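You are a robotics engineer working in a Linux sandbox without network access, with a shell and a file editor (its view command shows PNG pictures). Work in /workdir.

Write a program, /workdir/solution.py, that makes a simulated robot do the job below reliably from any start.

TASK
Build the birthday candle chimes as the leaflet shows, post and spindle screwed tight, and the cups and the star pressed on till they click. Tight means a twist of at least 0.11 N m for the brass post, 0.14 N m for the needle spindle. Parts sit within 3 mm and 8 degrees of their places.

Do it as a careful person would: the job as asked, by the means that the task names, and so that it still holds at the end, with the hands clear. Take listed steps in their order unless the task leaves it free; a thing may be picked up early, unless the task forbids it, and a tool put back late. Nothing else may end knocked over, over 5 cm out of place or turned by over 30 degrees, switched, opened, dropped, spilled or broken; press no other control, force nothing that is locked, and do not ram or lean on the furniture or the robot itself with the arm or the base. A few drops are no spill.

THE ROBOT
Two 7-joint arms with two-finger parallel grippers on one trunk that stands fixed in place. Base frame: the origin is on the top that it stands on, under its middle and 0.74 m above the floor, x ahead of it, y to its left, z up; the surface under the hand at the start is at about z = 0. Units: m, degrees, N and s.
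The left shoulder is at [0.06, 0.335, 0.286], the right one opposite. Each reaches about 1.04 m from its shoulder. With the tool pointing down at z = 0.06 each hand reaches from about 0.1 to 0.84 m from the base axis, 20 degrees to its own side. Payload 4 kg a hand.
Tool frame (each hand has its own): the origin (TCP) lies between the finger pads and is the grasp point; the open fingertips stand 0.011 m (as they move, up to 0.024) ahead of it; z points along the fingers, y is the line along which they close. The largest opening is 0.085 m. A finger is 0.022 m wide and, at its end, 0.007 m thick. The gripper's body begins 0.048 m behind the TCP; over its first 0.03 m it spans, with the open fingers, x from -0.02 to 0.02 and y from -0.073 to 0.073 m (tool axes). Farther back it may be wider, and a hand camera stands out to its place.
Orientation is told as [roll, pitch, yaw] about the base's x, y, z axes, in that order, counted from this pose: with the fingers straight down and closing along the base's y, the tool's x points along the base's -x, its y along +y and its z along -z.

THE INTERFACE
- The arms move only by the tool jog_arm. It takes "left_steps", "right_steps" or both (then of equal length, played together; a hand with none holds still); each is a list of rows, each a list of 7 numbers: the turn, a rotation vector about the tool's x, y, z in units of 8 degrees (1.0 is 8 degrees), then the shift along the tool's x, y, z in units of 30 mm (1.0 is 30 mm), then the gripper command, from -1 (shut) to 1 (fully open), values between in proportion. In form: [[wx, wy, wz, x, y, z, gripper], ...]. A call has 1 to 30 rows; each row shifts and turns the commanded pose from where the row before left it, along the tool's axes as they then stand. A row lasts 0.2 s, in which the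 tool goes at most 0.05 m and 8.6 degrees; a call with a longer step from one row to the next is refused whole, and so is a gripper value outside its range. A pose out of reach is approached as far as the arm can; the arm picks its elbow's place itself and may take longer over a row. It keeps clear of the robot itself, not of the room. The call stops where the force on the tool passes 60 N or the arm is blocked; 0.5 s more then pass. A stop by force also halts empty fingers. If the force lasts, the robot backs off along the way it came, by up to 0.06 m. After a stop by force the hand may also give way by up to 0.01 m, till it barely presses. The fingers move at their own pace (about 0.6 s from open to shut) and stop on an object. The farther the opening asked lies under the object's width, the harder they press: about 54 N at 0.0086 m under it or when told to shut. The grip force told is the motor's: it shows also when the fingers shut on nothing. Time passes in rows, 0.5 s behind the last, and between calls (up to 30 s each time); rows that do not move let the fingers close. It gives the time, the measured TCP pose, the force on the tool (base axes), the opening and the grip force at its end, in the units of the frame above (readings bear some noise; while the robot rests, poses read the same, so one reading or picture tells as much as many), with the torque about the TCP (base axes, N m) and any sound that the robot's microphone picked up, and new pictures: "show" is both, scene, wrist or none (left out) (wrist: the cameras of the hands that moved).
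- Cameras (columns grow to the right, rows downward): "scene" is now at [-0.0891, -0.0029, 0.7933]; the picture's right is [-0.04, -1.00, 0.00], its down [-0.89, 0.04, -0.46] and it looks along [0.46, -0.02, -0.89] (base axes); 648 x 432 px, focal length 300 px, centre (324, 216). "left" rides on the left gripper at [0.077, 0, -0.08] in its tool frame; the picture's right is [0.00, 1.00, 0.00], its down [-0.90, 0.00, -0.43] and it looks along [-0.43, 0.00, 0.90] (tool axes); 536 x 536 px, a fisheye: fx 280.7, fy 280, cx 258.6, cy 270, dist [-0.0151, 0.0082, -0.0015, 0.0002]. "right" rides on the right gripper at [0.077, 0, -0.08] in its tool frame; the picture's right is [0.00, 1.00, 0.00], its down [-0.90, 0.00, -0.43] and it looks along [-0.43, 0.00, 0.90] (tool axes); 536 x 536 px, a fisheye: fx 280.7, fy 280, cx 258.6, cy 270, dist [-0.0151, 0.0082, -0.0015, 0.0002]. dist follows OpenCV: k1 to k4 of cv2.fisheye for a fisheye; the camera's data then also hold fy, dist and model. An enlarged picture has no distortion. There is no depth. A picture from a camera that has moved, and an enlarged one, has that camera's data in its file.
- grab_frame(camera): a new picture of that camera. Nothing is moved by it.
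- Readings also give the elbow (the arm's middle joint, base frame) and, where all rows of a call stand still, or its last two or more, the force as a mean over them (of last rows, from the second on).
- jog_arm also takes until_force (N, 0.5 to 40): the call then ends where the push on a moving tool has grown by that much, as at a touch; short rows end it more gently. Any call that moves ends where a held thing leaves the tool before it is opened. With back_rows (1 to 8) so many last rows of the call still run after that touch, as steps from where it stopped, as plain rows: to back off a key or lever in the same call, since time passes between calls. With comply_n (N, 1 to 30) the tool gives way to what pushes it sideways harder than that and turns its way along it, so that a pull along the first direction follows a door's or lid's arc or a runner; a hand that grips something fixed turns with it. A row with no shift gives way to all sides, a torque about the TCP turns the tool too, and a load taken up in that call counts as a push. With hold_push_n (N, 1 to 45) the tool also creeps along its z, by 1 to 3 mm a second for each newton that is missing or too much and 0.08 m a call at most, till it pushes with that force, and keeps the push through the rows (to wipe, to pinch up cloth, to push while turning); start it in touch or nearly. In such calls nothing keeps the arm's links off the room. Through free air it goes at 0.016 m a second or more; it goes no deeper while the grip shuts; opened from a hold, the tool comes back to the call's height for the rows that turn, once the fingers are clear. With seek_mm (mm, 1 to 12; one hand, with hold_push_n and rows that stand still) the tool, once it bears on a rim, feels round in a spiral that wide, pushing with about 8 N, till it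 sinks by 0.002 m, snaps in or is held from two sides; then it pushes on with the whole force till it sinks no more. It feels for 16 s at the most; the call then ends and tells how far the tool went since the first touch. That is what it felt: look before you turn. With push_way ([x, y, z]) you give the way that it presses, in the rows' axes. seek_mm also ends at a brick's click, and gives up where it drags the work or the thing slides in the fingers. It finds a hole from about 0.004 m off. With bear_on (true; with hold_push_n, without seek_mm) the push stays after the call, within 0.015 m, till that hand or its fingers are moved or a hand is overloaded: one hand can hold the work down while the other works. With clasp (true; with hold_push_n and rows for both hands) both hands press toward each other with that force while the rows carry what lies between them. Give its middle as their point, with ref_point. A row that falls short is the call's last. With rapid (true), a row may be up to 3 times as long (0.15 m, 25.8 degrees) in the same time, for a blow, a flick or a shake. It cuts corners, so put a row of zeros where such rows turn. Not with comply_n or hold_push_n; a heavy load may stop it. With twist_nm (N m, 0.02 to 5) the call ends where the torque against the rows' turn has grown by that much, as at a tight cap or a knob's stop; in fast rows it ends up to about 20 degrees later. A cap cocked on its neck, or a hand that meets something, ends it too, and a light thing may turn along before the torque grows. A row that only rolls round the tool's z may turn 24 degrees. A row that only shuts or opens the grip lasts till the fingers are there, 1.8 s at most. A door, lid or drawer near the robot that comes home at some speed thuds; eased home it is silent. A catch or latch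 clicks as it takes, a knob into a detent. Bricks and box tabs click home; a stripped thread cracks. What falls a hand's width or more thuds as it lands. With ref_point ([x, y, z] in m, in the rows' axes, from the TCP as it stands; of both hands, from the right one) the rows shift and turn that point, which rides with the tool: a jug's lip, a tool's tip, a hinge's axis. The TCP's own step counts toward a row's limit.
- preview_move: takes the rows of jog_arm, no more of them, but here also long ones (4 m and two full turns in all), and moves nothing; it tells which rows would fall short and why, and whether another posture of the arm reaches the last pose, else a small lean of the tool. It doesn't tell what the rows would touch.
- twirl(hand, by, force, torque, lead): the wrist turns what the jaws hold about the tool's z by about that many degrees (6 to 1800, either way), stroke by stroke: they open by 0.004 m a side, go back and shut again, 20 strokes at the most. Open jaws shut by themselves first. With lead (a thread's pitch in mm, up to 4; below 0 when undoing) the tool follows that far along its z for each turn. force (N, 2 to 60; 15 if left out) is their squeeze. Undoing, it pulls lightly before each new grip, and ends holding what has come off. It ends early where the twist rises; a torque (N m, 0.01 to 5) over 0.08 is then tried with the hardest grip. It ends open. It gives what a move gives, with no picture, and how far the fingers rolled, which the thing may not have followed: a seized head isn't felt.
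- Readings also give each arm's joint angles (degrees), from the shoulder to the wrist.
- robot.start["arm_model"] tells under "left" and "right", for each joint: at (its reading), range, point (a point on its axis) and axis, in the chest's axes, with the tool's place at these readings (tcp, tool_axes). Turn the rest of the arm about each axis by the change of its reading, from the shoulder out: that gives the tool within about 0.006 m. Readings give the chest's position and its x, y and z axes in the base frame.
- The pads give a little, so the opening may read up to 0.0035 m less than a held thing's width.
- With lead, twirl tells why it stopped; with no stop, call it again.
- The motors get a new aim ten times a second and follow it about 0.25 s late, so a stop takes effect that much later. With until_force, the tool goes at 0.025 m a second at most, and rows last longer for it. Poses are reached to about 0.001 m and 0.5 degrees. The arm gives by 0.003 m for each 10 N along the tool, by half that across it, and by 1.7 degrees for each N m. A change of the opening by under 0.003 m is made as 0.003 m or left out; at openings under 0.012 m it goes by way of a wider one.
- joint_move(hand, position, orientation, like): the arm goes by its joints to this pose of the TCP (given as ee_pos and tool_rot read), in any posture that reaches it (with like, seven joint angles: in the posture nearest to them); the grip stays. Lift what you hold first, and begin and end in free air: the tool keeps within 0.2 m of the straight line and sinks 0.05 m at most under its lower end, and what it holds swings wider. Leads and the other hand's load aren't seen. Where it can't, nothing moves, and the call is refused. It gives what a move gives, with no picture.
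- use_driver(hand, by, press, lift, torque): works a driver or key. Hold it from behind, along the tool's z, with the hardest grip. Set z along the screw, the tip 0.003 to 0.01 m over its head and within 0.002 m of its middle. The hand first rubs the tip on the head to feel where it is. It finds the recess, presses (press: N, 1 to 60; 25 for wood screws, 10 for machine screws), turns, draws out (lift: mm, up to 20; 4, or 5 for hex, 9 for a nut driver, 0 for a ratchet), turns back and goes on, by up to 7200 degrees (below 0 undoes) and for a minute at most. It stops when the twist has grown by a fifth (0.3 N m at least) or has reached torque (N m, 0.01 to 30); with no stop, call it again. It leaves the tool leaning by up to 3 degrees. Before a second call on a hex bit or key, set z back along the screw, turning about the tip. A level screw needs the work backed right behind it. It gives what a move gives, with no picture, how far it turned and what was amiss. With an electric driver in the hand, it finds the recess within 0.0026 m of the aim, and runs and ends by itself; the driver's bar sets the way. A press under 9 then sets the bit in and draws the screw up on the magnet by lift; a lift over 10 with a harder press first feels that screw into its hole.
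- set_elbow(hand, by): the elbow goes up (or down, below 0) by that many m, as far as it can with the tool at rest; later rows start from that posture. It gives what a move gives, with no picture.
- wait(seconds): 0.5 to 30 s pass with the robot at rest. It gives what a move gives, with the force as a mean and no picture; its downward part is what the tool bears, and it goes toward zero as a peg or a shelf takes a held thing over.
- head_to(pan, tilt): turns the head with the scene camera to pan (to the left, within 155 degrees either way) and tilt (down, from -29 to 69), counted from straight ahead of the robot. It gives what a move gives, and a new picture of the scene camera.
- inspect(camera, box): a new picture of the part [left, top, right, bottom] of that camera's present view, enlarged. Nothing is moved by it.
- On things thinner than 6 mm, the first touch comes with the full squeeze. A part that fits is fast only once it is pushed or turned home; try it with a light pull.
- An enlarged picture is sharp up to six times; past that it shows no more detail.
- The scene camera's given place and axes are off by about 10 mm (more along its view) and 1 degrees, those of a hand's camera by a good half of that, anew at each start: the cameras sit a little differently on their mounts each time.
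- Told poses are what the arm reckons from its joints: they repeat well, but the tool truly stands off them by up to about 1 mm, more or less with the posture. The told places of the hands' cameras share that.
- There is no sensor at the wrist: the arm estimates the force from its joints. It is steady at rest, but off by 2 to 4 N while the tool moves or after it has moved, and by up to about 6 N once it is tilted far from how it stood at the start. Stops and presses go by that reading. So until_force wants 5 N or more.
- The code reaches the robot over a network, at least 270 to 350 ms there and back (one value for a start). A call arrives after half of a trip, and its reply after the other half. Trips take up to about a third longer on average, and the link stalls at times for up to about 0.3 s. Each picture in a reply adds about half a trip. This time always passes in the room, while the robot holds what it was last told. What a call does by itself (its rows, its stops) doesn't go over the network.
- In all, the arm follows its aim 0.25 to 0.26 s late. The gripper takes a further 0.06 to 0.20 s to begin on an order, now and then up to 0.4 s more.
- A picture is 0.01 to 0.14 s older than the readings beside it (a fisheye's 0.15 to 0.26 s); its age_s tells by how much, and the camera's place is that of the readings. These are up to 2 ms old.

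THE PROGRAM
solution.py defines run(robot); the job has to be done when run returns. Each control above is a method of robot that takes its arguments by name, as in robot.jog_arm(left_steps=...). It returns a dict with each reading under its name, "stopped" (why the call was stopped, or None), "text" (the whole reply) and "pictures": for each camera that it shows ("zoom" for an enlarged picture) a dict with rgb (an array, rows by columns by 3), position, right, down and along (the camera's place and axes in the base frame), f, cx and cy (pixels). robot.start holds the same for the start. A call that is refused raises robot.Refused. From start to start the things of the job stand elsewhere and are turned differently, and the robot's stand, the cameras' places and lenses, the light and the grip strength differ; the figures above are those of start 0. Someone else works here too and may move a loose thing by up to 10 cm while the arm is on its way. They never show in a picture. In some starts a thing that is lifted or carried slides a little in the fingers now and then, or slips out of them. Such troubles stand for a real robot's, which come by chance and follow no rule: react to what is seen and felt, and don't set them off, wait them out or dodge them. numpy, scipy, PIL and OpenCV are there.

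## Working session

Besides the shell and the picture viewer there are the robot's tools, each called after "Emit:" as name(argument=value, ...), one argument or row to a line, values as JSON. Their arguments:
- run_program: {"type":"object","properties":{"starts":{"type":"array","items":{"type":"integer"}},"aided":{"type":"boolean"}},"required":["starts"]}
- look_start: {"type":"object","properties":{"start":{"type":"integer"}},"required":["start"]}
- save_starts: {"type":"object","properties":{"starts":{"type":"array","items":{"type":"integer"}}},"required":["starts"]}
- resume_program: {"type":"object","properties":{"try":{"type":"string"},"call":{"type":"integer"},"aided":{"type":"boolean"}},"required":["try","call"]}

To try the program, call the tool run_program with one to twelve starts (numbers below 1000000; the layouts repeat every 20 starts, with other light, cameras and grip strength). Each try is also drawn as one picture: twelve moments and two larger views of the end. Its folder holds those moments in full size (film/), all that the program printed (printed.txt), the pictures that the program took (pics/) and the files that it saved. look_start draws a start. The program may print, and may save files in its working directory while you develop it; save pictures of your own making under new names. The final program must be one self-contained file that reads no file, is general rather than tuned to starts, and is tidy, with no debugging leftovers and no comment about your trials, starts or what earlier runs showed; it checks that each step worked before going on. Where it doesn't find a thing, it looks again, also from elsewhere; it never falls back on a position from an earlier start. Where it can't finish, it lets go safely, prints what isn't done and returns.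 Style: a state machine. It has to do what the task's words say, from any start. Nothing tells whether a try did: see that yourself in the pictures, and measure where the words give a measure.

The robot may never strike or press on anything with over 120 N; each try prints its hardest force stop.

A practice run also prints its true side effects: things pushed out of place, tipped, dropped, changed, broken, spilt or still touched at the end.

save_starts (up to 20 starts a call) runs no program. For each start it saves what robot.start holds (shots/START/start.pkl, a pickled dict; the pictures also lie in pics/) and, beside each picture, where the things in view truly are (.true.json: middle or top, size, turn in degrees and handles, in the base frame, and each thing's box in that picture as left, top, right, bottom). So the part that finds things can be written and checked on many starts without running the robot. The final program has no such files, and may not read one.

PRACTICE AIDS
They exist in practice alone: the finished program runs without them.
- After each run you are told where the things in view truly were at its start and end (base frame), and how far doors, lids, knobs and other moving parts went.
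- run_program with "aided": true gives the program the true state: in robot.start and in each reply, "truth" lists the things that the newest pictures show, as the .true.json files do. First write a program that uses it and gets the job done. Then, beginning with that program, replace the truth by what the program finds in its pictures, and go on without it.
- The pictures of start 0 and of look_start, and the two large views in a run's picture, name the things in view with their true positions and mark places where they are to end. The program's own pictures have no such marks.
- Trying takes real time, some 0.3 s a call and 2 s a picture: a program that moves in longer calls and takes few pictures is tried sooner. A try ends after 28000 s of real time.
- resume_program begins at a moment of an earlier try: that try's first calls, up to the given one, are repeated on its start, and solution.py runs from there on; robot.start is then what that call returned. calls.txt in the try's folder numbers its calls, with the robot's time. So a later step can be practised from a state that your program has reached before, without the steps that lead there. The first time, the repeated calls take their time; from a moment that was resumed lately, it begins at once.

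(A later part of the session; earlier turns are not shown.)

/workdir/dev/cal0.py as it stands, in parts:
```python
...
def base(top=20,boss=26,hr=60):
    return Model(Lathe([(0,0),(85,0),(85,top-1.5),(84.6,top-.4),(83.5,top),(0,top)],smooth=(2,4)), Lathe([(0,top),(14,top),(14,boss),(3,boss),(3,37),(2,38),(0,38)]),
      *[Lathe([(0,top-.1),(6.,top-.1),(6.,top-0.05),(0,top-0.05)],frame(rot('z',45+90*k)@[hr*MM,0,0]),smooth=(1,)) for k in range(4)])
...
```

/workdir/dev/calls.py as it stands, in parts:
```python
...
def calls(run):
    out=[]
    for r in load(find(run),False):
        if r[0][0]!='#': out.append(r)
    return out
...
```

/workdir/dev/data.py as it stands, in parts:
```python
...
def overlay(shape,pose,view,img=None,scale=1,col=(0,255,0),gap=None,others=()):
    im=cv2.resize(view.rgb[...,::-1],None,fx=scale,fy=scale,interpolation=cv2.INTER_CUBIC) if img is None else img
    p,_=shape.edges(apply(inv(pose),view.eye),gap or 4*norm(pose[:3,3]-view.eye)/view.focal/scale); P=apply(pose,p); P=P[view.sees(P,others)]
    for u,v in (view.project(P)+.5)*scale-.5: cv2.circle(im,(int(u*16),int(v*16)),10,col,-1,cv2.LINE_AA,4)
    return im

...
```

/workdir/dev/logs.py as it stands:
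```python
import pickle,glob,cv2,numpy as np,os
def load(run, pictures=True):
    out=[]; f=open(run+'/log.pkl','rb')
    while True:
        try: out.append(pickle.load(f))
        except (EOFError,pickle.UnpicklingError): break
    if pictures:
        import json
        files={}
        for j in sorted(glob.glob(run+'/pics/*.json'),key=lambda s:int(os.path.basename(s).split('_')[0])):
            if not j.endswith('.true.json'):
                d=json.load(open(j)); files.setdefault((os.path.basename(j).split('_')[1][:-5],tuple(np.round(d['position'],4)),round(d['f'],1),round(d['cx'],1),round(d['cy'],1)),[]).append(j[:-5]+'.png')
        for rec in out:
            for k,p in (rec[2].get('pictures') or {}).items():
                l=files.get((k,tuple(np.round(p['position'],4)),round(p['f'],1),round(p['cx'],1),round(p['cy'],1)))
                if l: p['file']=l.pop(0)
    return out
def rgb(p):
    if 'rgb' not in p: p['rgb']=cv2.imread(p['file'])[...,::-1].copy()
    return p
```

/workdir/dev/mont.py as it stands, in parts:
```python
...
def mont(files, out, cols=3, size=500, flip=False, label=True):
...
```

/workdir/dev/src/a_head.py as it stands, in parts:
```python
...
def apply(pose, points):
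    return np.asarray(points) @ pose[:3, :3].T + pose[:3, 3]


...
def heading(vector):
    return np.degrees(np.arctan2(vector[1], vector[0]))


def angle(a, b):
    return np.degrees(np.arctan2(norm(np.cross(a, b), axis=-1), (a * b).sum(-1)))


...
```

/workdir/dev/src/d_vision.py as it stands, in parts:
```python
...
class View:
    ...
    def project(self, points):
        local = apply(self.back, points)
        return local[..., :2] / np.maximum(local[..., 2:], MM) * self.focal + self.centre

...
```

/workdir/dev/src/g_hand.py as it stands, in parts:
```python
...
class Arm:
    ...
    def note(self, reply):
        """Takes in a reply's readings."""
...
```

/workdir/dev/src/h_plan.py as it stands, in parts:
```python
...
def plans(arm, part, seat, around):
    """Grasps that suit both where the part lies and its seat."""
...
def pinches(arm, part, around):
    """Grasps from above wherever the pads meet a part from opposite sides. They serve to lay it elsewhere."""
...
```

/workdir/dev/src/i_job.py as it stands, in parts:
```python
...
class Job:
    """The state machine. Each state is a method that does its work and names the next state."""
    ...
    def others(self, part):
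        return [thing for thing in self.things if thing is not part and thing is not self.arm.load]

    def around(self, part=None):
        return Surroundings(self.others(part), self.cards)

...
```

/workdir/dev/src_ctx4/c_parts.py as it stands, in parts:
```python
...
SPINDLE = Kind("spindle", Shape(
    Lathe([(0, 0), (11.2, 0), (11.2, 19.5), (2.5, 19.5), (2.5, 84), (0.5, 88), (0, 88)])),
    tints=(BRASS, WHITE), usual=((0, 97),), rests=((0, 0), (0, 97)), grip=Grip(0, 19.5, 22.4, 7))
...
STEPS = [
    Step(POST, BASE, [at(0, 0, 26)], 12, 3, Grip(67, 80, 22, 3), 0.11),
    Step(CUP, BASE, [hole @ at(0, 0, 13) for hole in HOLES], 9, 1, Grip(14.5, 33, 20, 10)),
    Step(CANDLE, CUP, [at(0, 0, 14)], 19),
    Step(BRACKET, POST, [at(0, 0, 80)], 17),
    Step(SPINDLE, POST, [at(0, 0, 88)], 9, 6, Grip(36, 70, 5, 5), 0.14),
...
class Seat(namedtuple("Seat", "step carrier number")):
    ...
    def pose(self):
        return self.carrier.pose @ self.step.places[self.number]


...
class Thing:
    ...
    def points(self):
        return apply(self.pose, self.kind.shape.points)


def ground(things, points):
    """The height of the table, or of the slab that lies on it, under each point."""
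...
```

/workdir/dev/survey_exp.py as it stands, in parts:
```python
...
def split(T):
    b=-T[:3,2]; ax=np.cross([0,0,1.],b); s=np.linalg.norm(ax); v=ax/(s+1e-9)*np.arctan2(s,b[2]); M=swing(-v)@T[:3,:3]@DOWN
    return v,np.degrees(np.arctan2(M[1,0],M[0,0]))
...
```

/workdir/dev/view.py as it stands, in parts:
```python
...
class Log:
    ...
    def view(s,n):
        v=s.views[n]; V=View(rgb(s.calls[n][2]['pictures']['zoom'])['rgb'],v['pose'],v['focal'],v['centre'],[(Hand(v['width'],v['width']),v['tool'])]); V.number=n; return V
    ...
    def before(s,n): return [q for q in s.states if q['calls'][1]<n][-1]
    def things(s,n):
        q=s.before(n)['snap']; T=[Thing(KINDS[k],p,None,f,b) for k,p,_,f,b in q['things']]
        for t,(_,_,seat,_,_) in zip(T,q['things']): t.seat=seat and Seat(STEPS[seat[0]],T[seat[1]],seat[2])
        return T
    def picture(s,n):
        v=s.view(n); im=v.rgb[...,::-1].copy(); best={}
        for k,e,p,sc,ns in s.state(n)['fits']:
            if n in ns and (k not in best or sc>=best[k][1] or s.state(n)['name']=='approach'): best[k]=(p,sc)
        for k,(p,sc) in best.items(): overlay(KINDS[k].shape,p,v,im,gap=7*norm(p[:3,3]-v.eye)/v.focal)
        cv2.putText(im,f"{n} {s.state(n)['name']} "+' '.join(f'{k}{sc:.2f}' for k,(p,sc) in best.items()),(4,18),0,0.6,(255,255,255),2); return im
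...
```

View /tmp/o.png

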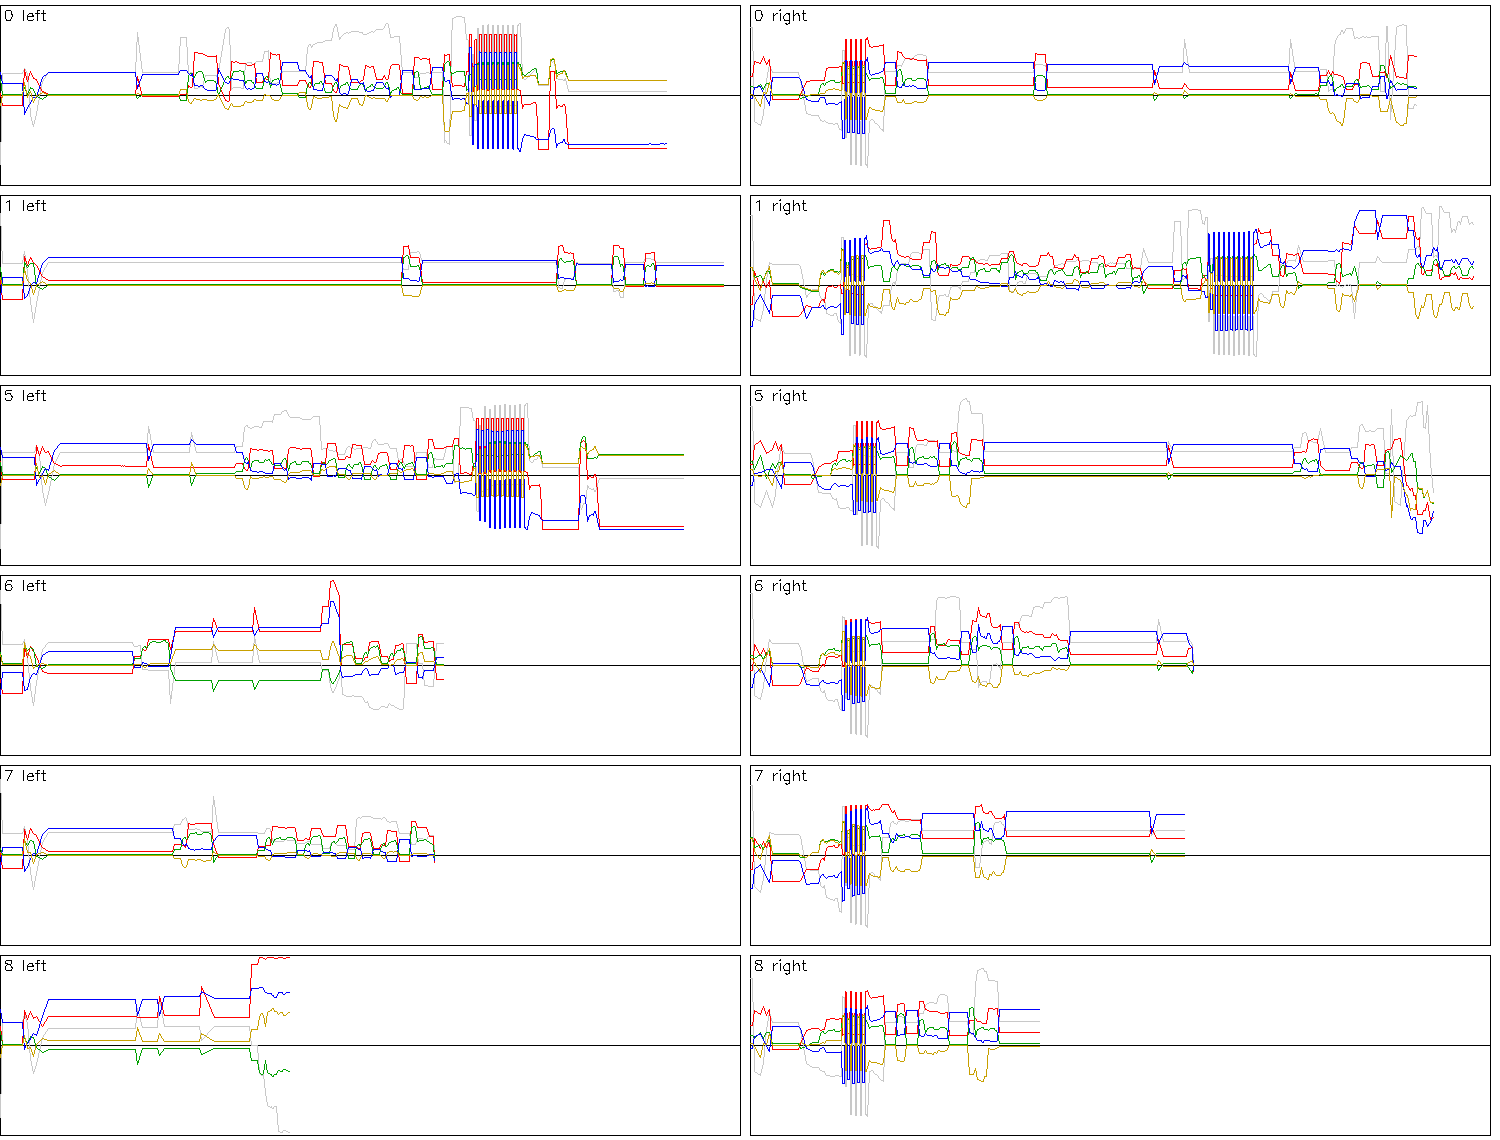

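View /tmp/o2.png

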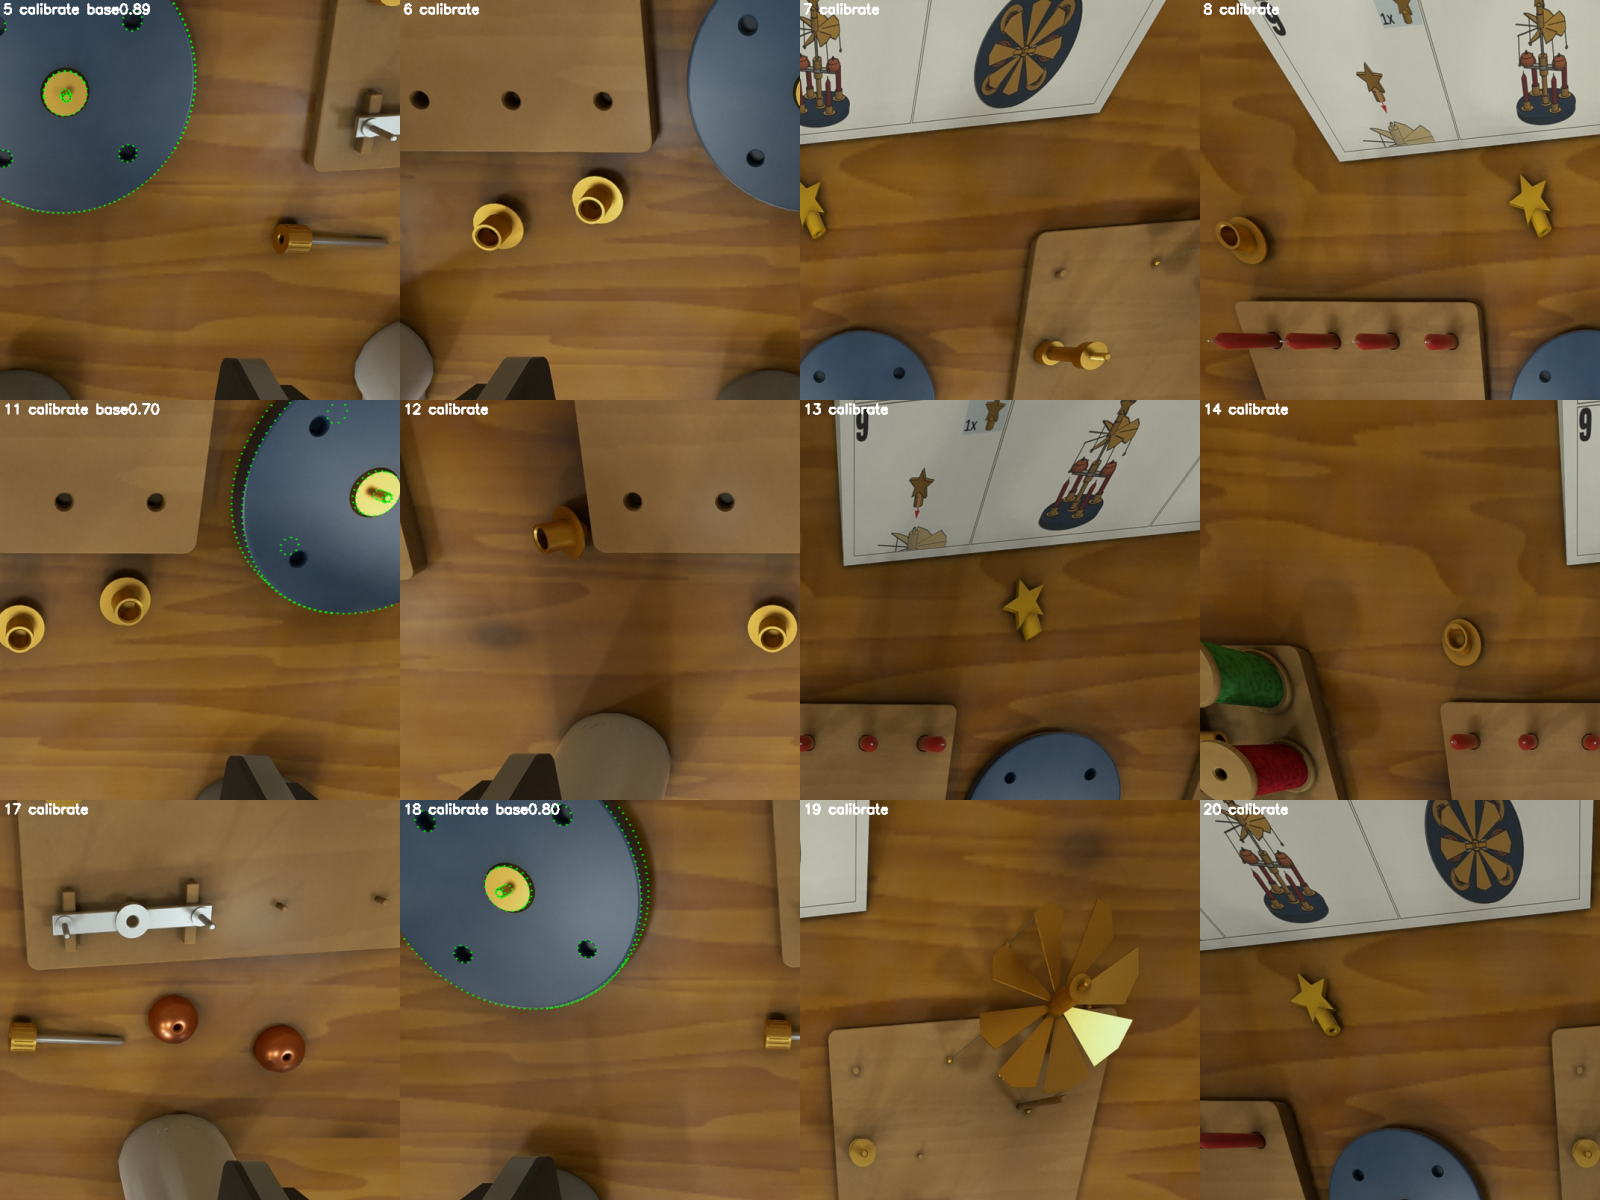

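```bash
cd /workdir; for s in 6 7; do tail -n 12 runs/020_start$s/trace.txt | cut -c1-130; done; tail -n 30 runs/020_start1/trace.txt | cut -c1-130;  tail -n 10 runs/020_start5/trace.txt | cut -c1-130
```

```text
  733 #403 l check    candle   cpu 0.1 can0.87 -> CHOOSE
  733 #404 r choose   bracket  cpu 0.1  -> FIND
  739 #406 r find     bracket  cpu 2.8 bra0.54 bra0.54 bra0.68 bra0.72 bra0.54 bra0.53 bra0.68 -> PLAN
  744 #411 l plan     bracket  cpu 1.2 cost 1.6 -> APPROACH
  753 #415 l approach bracket  cpu 1.5 bra0.56 bra0.40 bra0.31 bra0.52 bra0.72 -> PICK
  763 #419 l pick     bracket  cpu 0.0  -> CARRY
  771 #422 l carry    bracket  cpu 0.3 bas0.87 -> INSERT
  777 #425 l insert   bracket  cpu 0.4 bra0.74 bra0.74 pos0.84 -> CHECK
  789 #433 l check    bracket  cpu 0.2 bra0.72 -> CHOOSE
  789 #434 r choose   spindle  cpu 0.1  -> FIND
  796 #436 r find     spindle  cpu 2.7 spi0.53 spi0.93 spi0.54 spi0.49 spi0.94 spi0.58 spi0.51 -> PLAN
  799 #441 r plan     spindle  cpu 1.6 cost 1.6 -> TROUBLE there is no way to grasp the spindle
  685 #396 l check    candle   cpu 0.1 can0.87 -> CHOOSE
  685 #397 r choose   bracket  cpu 0.1  -> FIND
  690 #399 r find     bracket  cpu 3.0 bra0.58 bra0.46 bra0.65 bra0.71 bra0.58 bra0.45 bra0.64 -> PLAN
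  694 #404 l plan     bracket  cpu 1.2 cost 1.5 -> APPROACH
  703 #408 l approach bracket  cpu 1.2 bra0.59 bra0.47 bra0.35 bra0.57 bra0.66 -> PICK
  712 #412 l pick     bracket  cpu 0.0  -> CARRY
  720 #415 l carry    bracket  cpu 0.3 bas0.89 -> INSERT
  724 #418 l insert   bracket  cpu 0.4 bra0.68 bra0.69 pos0.73 -> CHECK
  736 #426 l check    bracket  cpu 0.2 bra0.68 -> CHOOSE
  736 #427 l choose   spindle  cpu 0.0  -> FIND
  736 #427 l find     spindle  cpu 1.9 spi0.53 spi0.71 spi0.55 spi0.52 spi0.74 spi0.54 spi0.49 -> PLAN
  740 #432 l plan     spindle  cpu 0.8 cost 1.5 -> TROUBLE there is no way to grasp the spindle
 1107 #618 l set_down star     cpu 0.7  -> CHOOSE
 1119 #623 r choose   star     cpu 0.1  -> FIND
 1125 #625 r find     star     cpu 3.1 sta0.66 sta0.84 sta0.84 sta0.75 sta0.84 sta0.84 sta0.75 -> PLAN
 1130 #630 l plan     star     cpu 3.1 cost 0.9* -> APPROACH
 1147 #642 l approach star     cpu 1.3 sta0.65 sta0.65 sta0.56 sta0.87 -> PICK
 1154 #646 l pick     star     cpu 0.0  -> SET_DOWN
 1163 #649 l set_down star     cpu 0.5  -> CHOOSE
 1173 #654 r choose   star     cpu 0.1  -> FIND
 1180 #656 r find     star     cpu 3.0 sta0.60 sta0.84 sta0.84 sta0.76 sta0.83 sta0.83 sta0.74 -> PLAN
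 1185 #661 r plan     star     cpu 2.1 cost 1.3* -> APPROACH
 1185 #662 r approach star     cpu 1.3 sta0.60 sta0.58 sta0.46 sta0.81 -> PICK
 1195 #666 r pick     star     cpu 0.0  -> SET_DOWN
 1204 #669 r set_down star     cpu 0.6  -> CHOOSE
 1216 #674 r choose   star     cpu 0.0  -> FIND
 1216 #674 r find     star     cpu 3.0 sta0.64 sta0.85 sta0.85 sta0.76 sta0.85 sta0.85 sta0.76 -> PLAN
 1220 #679 r plan     star     cpu 1.7 cost 1.1* -> APPROACH
 1220 #680 r approach star     cpu 1.3 sta0.57 sta0.55 sta0.46 sta0.81 -> PICK
 1232 #684 r pick     star     cpu 0.0  -> SET_DOWN
 1241 #687 r set_down star     cpu 0.5  -> CHOOSE
 1254 #692 r choose   star     cpu 0.0  -> FIND
 1254 #692 r find     star     cpu 3.1 sta0.65 sta0.85 sta0.84 sta0.71 sta0.85 sta0.85 sta0.72 -> PLAN
 1257 #697 r plan     star     cpu 1.8 cost 1.1* -> APPROACH
 1257 #698 r approach star     cpu 1.0 sta0.83 sta0.80 sta0.58 sta0.85 -> PICK
 1268 #702 r pick     star     cpu 0.0  -> SET_DOWN
 1276 #705 r set_down star     cpu 0.5  -> CHOOSE
 1286 #710 r choose   star     cpu 0.0  -> FIND
 1286 #710 r find     star     cpu 2.9 sta0.67 sta0.83 sta0.83 sta0.73 sta0.84 sta0.84 sta0.72 -> PLAN
 1290 #715 r plan     star     cpu 1.3 cost 1.1* -> APPROACH
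 1290 #716 r approach star     cpu 1.1 sta0.83 sta0.77 sta0.56 sta0.85 -> PICK
 1299 #720 r pick     star     cpu 0.0  -> SET_DOWN
 1128 #630 r plan     star     cpu 2.0 cost 5.4 -> APPROACH
 1128 #632 r approach star     cpu 1.3 sta0.74 sta0.74 sta0.54 sta0.83 -> PICK
 1139 #636 r pick     star     cpu 0.0  -> CARRY
 1148 #639 r carry    star     cpu 3.2 bas0.26 bas0.20 bas0.56 bas0.57 bas0.12 bas0.12 bas0.73 -> INSERT
 1174 #656 r insert   star     cpu 1.0 sta0.81 sta0.82 whe0.21 whe0.82 whe0.26 -> CHECK
 1184 #663 r check    star     cpu 0.7 sta0.84 sta0.84 sta0.84 -> CHOOSE
 1184 #664 r choose   star     cpu 0.0  -> PRESS
 1184 #664 r press    star     cpu 1.0 sta0.81 sta0.81 sta0.38 -> CHOOSE
 1206 #675 r choose   star     cpu 0.0  -> INSPECT
 1206 #675 r inspect  candle   cpu 4.9 bas0.64 bra0.42 whe0.50 whe0.34 whe0.28 can0.20 can0.18 -> TROUBLE the candle does not sit 
```

```bash
cd /workdir; python3 dev/calls.py 020_start7 424 434 | grep -v -e inspect | cut -c1-330; python3 dev/calls.py 020_start6 428 443 | grep -v -e inspect | cut -c1-330
```

```text
424 jog_arm l 17r d=[0.5 -0.5 24.3] w=[-0.1 0.3 0.1] g16.0 {until_force: 6} t734 p=[311.4 -50.5 133.4] r=[-0.4 -0.9 88.7] F=[0.6 -0.8 -0.3] Tz=0.2 w22.0/27 STOP stopped in row 16 (left hand): the force on the tool changed by as muc
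425 jog_arm l 1r d=[0.0 0.0 0.0] w=[0.0 0.0 0.0] g31.0  t735 p=[311.5 -50.5 133.4] r=[-0.4 -0.9 88.6] F=[0.7 -0.5 -0.4] Tz=0.19 w31.2/0
426 jog_arm l 3r d=[-0.0 0.0 -35.0] w=[0.0 -0.0 -0.0] g31.0  t736 p=[311.5 -49.9 168.7] r=[-0.4 -0.8 88.7] F=[-0.3 -0.8 -3.6] Tz=-0.08 w31.2/0
428 preview l 9r d=[-100.0 -121.1 -27.3] w=[-0.5 0.7 -16.3] g31.0 every row is in reach
429 jog_arm l 9r d=[-100.0 -121.1 -27.3] w=[-0.5 0.7 -16.3] g31.0  t740 p=[421.6 61.0 196.8] r=[0.0 0.0 104.7] F=[0.0 -1.3 -1.6] Tz=-0.08 w31.2/0
433 jog_arm l 5r d=[0.0 0.0 -183.2] w=[0.0 0.0 0.0] g31.0  t746 p=[420.7 60.6 380.4] r=[-0.1 0.0 104.6] F=[-1.4 -1.4 -0.9] Tz=-0.09 w31.2/0
434 joint_m l {position: [0.34 0.34 0.4] orientation: [0 0 180] like: [0 20 0 90 0 70 0]} t750 p=[340.1 334.9 400.0] r=[-0.1 0.3 -179.9] F=[0.7 -1.2 -1.8] Tz=-0.14 w31.2/0
429 jog_arm l 2r d=[-0.8 0.4 11.3] w=[0.4 0.8 -0.5] g16.0  t781 p=[357.5 -58.7 153.0] r=[-0.4 0.4 164.3] F=[-0.7 -1.4 0.2] Tz=-0.01 w22.1/32
430 jog_arm l 1r d=[-0.5 0.3 -0.6] w=[-0.0 0.2 0.4] g16.0  t782 p=[357.3 -59.8 154.3] r=[-0.4 1.0 163.8] F=[-0.7 -1.2 0.3] Tz=-0.14 w22.1/32
431 jog_arm l 17r d=[-1.0 -0.6 24.7] w=[-0.0 -0.4 -0.1] g16.0 {until_force: 6} t787 p=[356.3 -59.2 133.9] r=[-0.4 0.4 163.8] F=[-0.9 -0.9 0.0] Tz=0.03 w22.1/32 STOP stopped in row 17 (left hand): the force on the tool changed by as muc
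432 jog_arm l 1r d=[0.0 0.0 0.0] w=[0.0 0.0 0.0] g31.1  t788 p=[356.3 -59.3 133.8] r=[-0.4 0.4 163.8] F=[-0.7 -1.4 -0.4] Tz=0.03 w30.7/0
433 jog_arm l 3r d=[0.0 0.0 -35.0] w=[0.0 -0.0 0.0] g31.1  t789 p=[356.0 -58.6 169.2] r=[-0.4 0.5 163.8] F=[-0.3 -1.7 0.4] Tz=-0.09 w30.7/0
435 preview l 9r d=[-163.1 -612.9 -168.7] w=[-0.3 -0.5 -16.2] g31.1 every row is in reach
436 jog_arm l 20r d=[-156.9 -614.2 -168.7] w=[-0.3 -0.5 -16.2] g31.1  t796 p=[298.3 549.2 339.9] r=[0.1 -0.4 -179.9] F=[-1.0 -1.4 -0.5] Tz=0.03 w30.7/0
437 preview r 9r d=[30.8 -170.4 149.0] w=[-0.4 -0.1 -44.8] g21.8 every row is in reach
438 jog_arm r 9r d=[30.8 -170.4 149.0] w=[-0.4 -0.1 -44.8] g21.8  t799 p=[275.4 -379.4 190.4] r=[-0.1 0.1 -134.7] F=[0.1 1.8 0.7] Tz=-0.17 w21.6/0
442 jog_arm r 6r d=[0.3 -0.3 -189.6] w=[-0.0 0.0 -0.0] g21.8  t806 p=[276.0 -379.4 380.2] r=[0.0 0.3 -134.8] F=[-1.0 0.3 0.4] Tz=-0.23 w21.6/0
443 joint_m r {position: [0.34 -0.34 0.4] orientation: [0 0 180] like: [0 20 0 90 0 70 0]} t810 p=[340.6 -335.0 399.7] r=[0.0 -0.3 179.9] F=[1.1 0.3 -0.9] Tz=-0.13 w21.6/0
```

```bash
cd /workdir; cat >> dev/view.py <<'E'
E
python3 - <<'E'
s=open('/workdir/dev/view.py').read()
s=s.replace("    def picture(s,n):",'''    def job(s,n):
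        class R: start=None; Refused=Exception
        R.start=dict(s.calls[0][2]); R.start['pictures']={h:dict(p,rgb=np.zeros((536,536,3))) for h,p in R.start['pictures'].items()}
        job=Job(R); q=s.before(n)['snap']; job.things=T=s.things(n); get=lambda i:None if i is None else T[i]
        job.base,job.part,job.cards,job.arm,job.lay=T[0],get(q['part']),q['cards'],job.arms[q['arm']],q['lay']
        job.seat=q['seat'] and Seat(STEPS[q['seat'][0]],T[q['seat'][1]],q['seat'][2])
        last=[r for _,_,r in s.calls[:s.before(n)['calls'][1]+1] if 'left_ee_pos' in r][-1]
        for a,d in zip(job.arms,q['arms']): a.note(last); a.camera,a.opening,a.held,a.load,a.calibrated=d['camera'],d['opening'],d['held'],get(d['load']),d['calibrated']
        return job
    def picture(s,n):''')
open('/workdir/dev/view.py','w').write(s)
E
cat > /tmp/s.py <<'E'
exec(open('/workdir/dev/view.py').read().split("if __name__")[0])
ims=[]
for run,n in (('020_start6',442),('020_start7',433),('020_start1',631),('020_start1',662),('020_start1',680),('020_start1',716)):
    L=Log(run); job=L.job(n); p=job.part; ar=job.around(p); ns=[k for k in L.views if k<n]; ims+=[L.picture(ns[-3])]
    print(run,p.kind.name,p.middle*1e3,'tilt %.0f'%angle(p.pose[:3,2],Z),'head %.0f'%heading(p.pose[:3,2]),'low %.1f'%(1e3*(p.points[:,2]-ground(job.others(p),p.points)).min()),'setb',p.setbacks,'base',job.base.middle*1e3)
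    for a in job.arms: print('  ',a.side,['%.1f'%q.cost for q in plans(a,p,job.seat,ar)],['%.1f'%q.cost for q in pinches(a,p,ar)])
mont(ims,'/tmp/o.png',3,500)
E
python3 /tmp/s.py
```

```text
020_start6 spindle [ 329.178 -324.057    3.482] tilt 97 head -64 low -16.7 setb 0 base [356.717 -58.641  19.   ]
   left [] []
   right [] []
020_start7 spindle [437.641 -10.096  -7.048] tilt 96 head 70 low -15.6 setb 0 base [311.664 -50.595  19.   ]
   left [] []
   right [] []
020_start1 star [240.17  -65.374   5.737] tilt 96 head -119 low -0.0 setb 1 base [ 378.559 -148.927   19.   ]
   left ['4.8', '9.8'] ['0.9', '0.9', '0.9', '1.1']
   right [] ['1.2', '1.3', '1.3', '1.3']
020_start1 star [240.426 -93.919   5.69 ] tilt 96 head -120 low -0.0 setb 2 base [ 378.559 -148.927   19.   ]
   left ['4.8'] ['0.9', '0.9', '1.0', '1.3']
   right [] ['1.3', '1.5', '1.6', '1.6']
020_start1 star [ 392.165 -364.916   17.887] tilt 95 head -72 low 0.0 setb 3 base [ 378.559 -148.927   19.   ]
   left [] []
   right ['5.6'] ['1.1', '1.2', '1.3', '1.3']
020_start1 star [ 389.606 -425.811   17.766] tilt 96 head 64 low -0.0 setb 5 base [ 378.559 -148.927   19.   ]
   left ['5.7'] []
   right ['5.6'] ['1.1', '1.1', '1.4', '1.4']
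```

View /tmp/o.png

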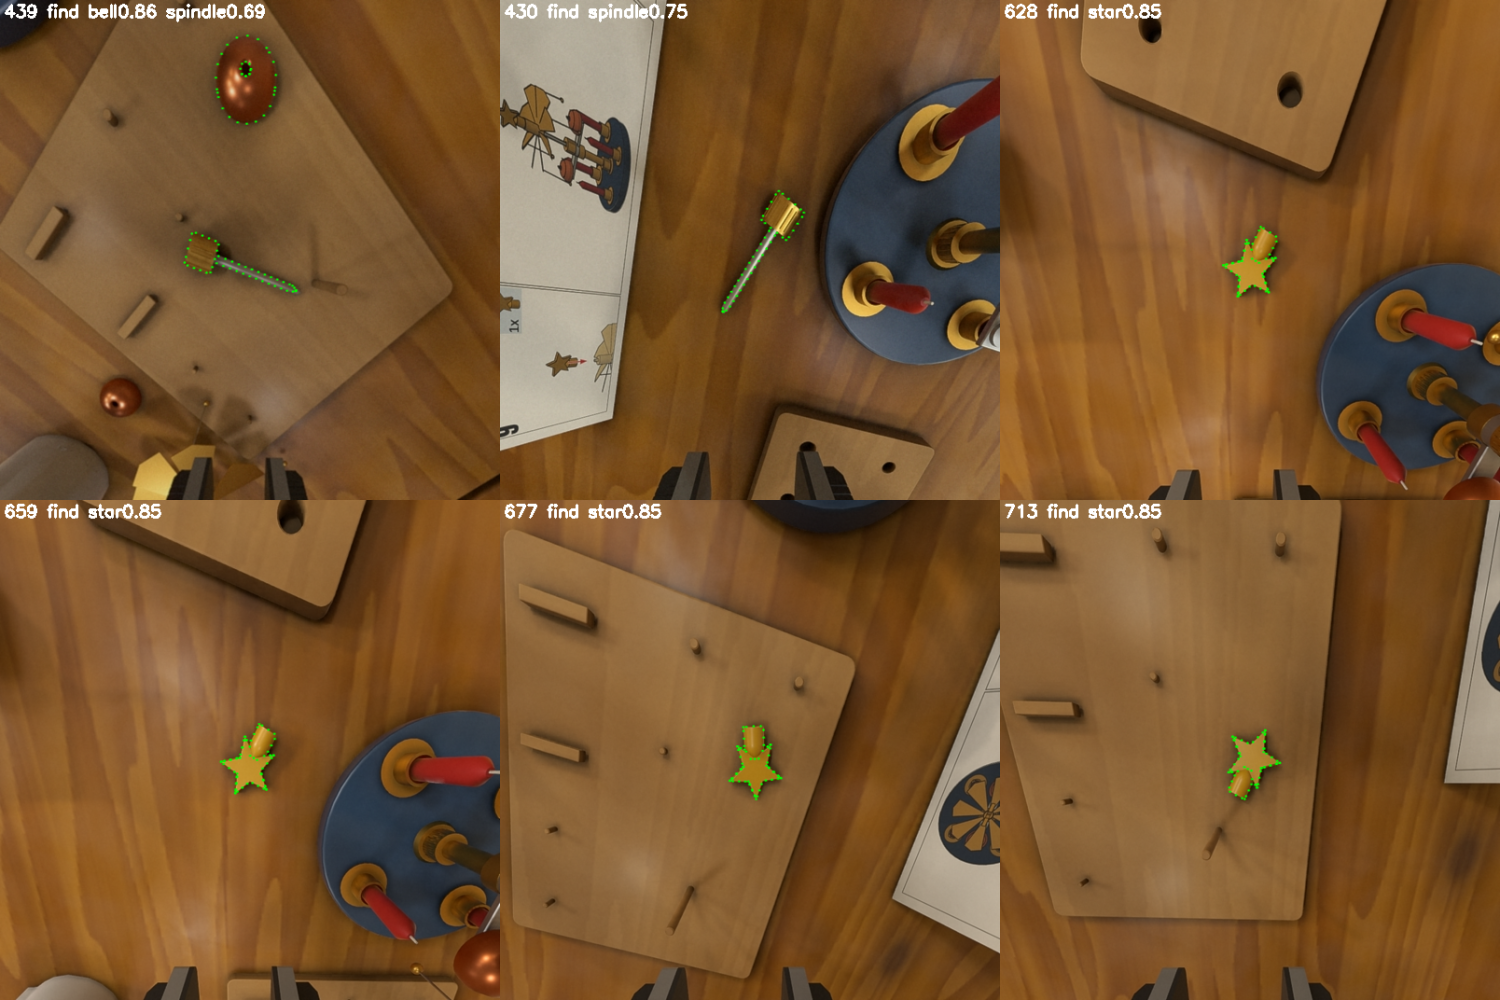

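```bash
cd /workdir; python3 dev/calls.py 020_start1 631 642 | grep -v -e inspect | cut -c1-400; cat > /tmp/s.py <<'E'
exec(open('/workdir/dev/view.py').read().split("if __name__")[0])
ims=[]
for run in ('020_start0','020_start1','020_start5','020_start6','020_start7'):
    L=Log(run)
    for q in L.states:
        F=[f for f in q['fits'] if f[0]=='spindle']
        if F and q['name'] in('find','approach','insert','check','tighten') and (run[-1] in '067'or q['name']=='insert'):
            f=max(F[-3:],key=lambda f:f[3]); n=f[4][-1]; v=L.view(n); im=overlay(SPINDLE.shape,f[2],v,scale=2,gap=0.002)
            c=(v.project(apply(f[2],[0,0,0.03]))*2).astype(int).clip(330,1072-330); im=im[c[1]-330:c[1]+330,c[0]-330:c[0]+330].copy(); cv2.putText(im,f"{run} {q['name']} {f[3]:.2f}",(4,22),0,0.8,(255,255,255),2); ims.append(im)
mont(ims[:9],'/tmp/o.png',3,560)
E
python3 /tmp/s.py
```

```text
631 preview r 10r d=[-299.2 355.8 -140.8] w=[0.3 0.1 89.9] g25.1 every row is in reach
632 jog_arm r 18r d=[-281.1 369.6 -140.9] w=[0.3 0.1 89.9] g25.1  t1142 p=[300.6 -550.0 338.5] r=[-0.2 0.0 -179.9] F=[-1.9 0.7 0.3] Tz=-0.2 w24.8/0
633 preview l 10r d=[752.7 457.5 -1.8] w=[29.5 -22.0 120.3] g56.6 left hand would fall short: row 8 9 10 (row 8: the arm would meet the other arm; short by 0.015 m and 2.0 degrees; another posture of the arm reaches the last pose)
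634 preview l 1r d=[-1.1 0.7 -3.1] w=[0.2 -0.1 0.1] g56.6 every row is in reach
635 jog_arm l 1r d=[-1.1 0.7 -3.1] w=[0.2 -0.1 0.1] g56.6  t1144 p=[300.0 549.8 339.7] r=[0.2 0.1 -180.0] F=[1.8 0.1 -1.0] Tz=-0.01 w57.0/0
636 preview r 10r d=[191.4 -519.3 311.1] w=[-0.2 -0.1 -59.9] g25.1 right hand would fall short: row 9 10 (row 9: joint 1 at its end (1 is at the shoulder); short by 0.163 m and 0.0 degrees; another posture of the arm reaches the last pose)
637 preview r 10r d=[-221.3 -333.9 312.6] w=[-0.2 0.1 60.1] g25.1 right hand would fall short: row 9 10 (row 9: joint 1 at its end (1 is at the shoulder); short by 0.159 m and 0.0 degrees; another posture of the arm reaches the last pose)
638 preview r 10r d=[400.7 -392.3 312.6] w=[-0.1 -0.1 -119.9] g25.1 right hand would fall short: row 9 10 (row 9: joint 1 at its end (1 is at the shoulder); short by 0.164 m and 0.0 degrees; another posture of the arm reaches the last pose)
639 preview r 10r d=[456.6 -278.2 316.0] w=[-0.0 -0.1 -149.9] g25.1 right hand would fall short: row 9 10 (row 9: joint 1 at its end (1 is at the shoulder); short by 0.148 m and 0.0 degrees; another posture of the arm reaches the last pose)
640 preview r 1r d=[-0.6 -0.0 -1.5] w=[-0.2 0.0 0.1] g25.1 every row is in reach
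641 jog_arm r 1r d=[-0.6 -0.0 -1.5] w=[-0.2 0.0 0.1] g25.1  t1147 p=[300.4 -550.3 339.8] r=[-0.3 0.0 -179.9] F=[-1.6 0.7 1.0] Tz=-0.27 w24.8/0
642 preview l 10r d=[540.1 445.9 312.6] w=[0.0 -0.2 120.0] g56.6 every row is in reach
```

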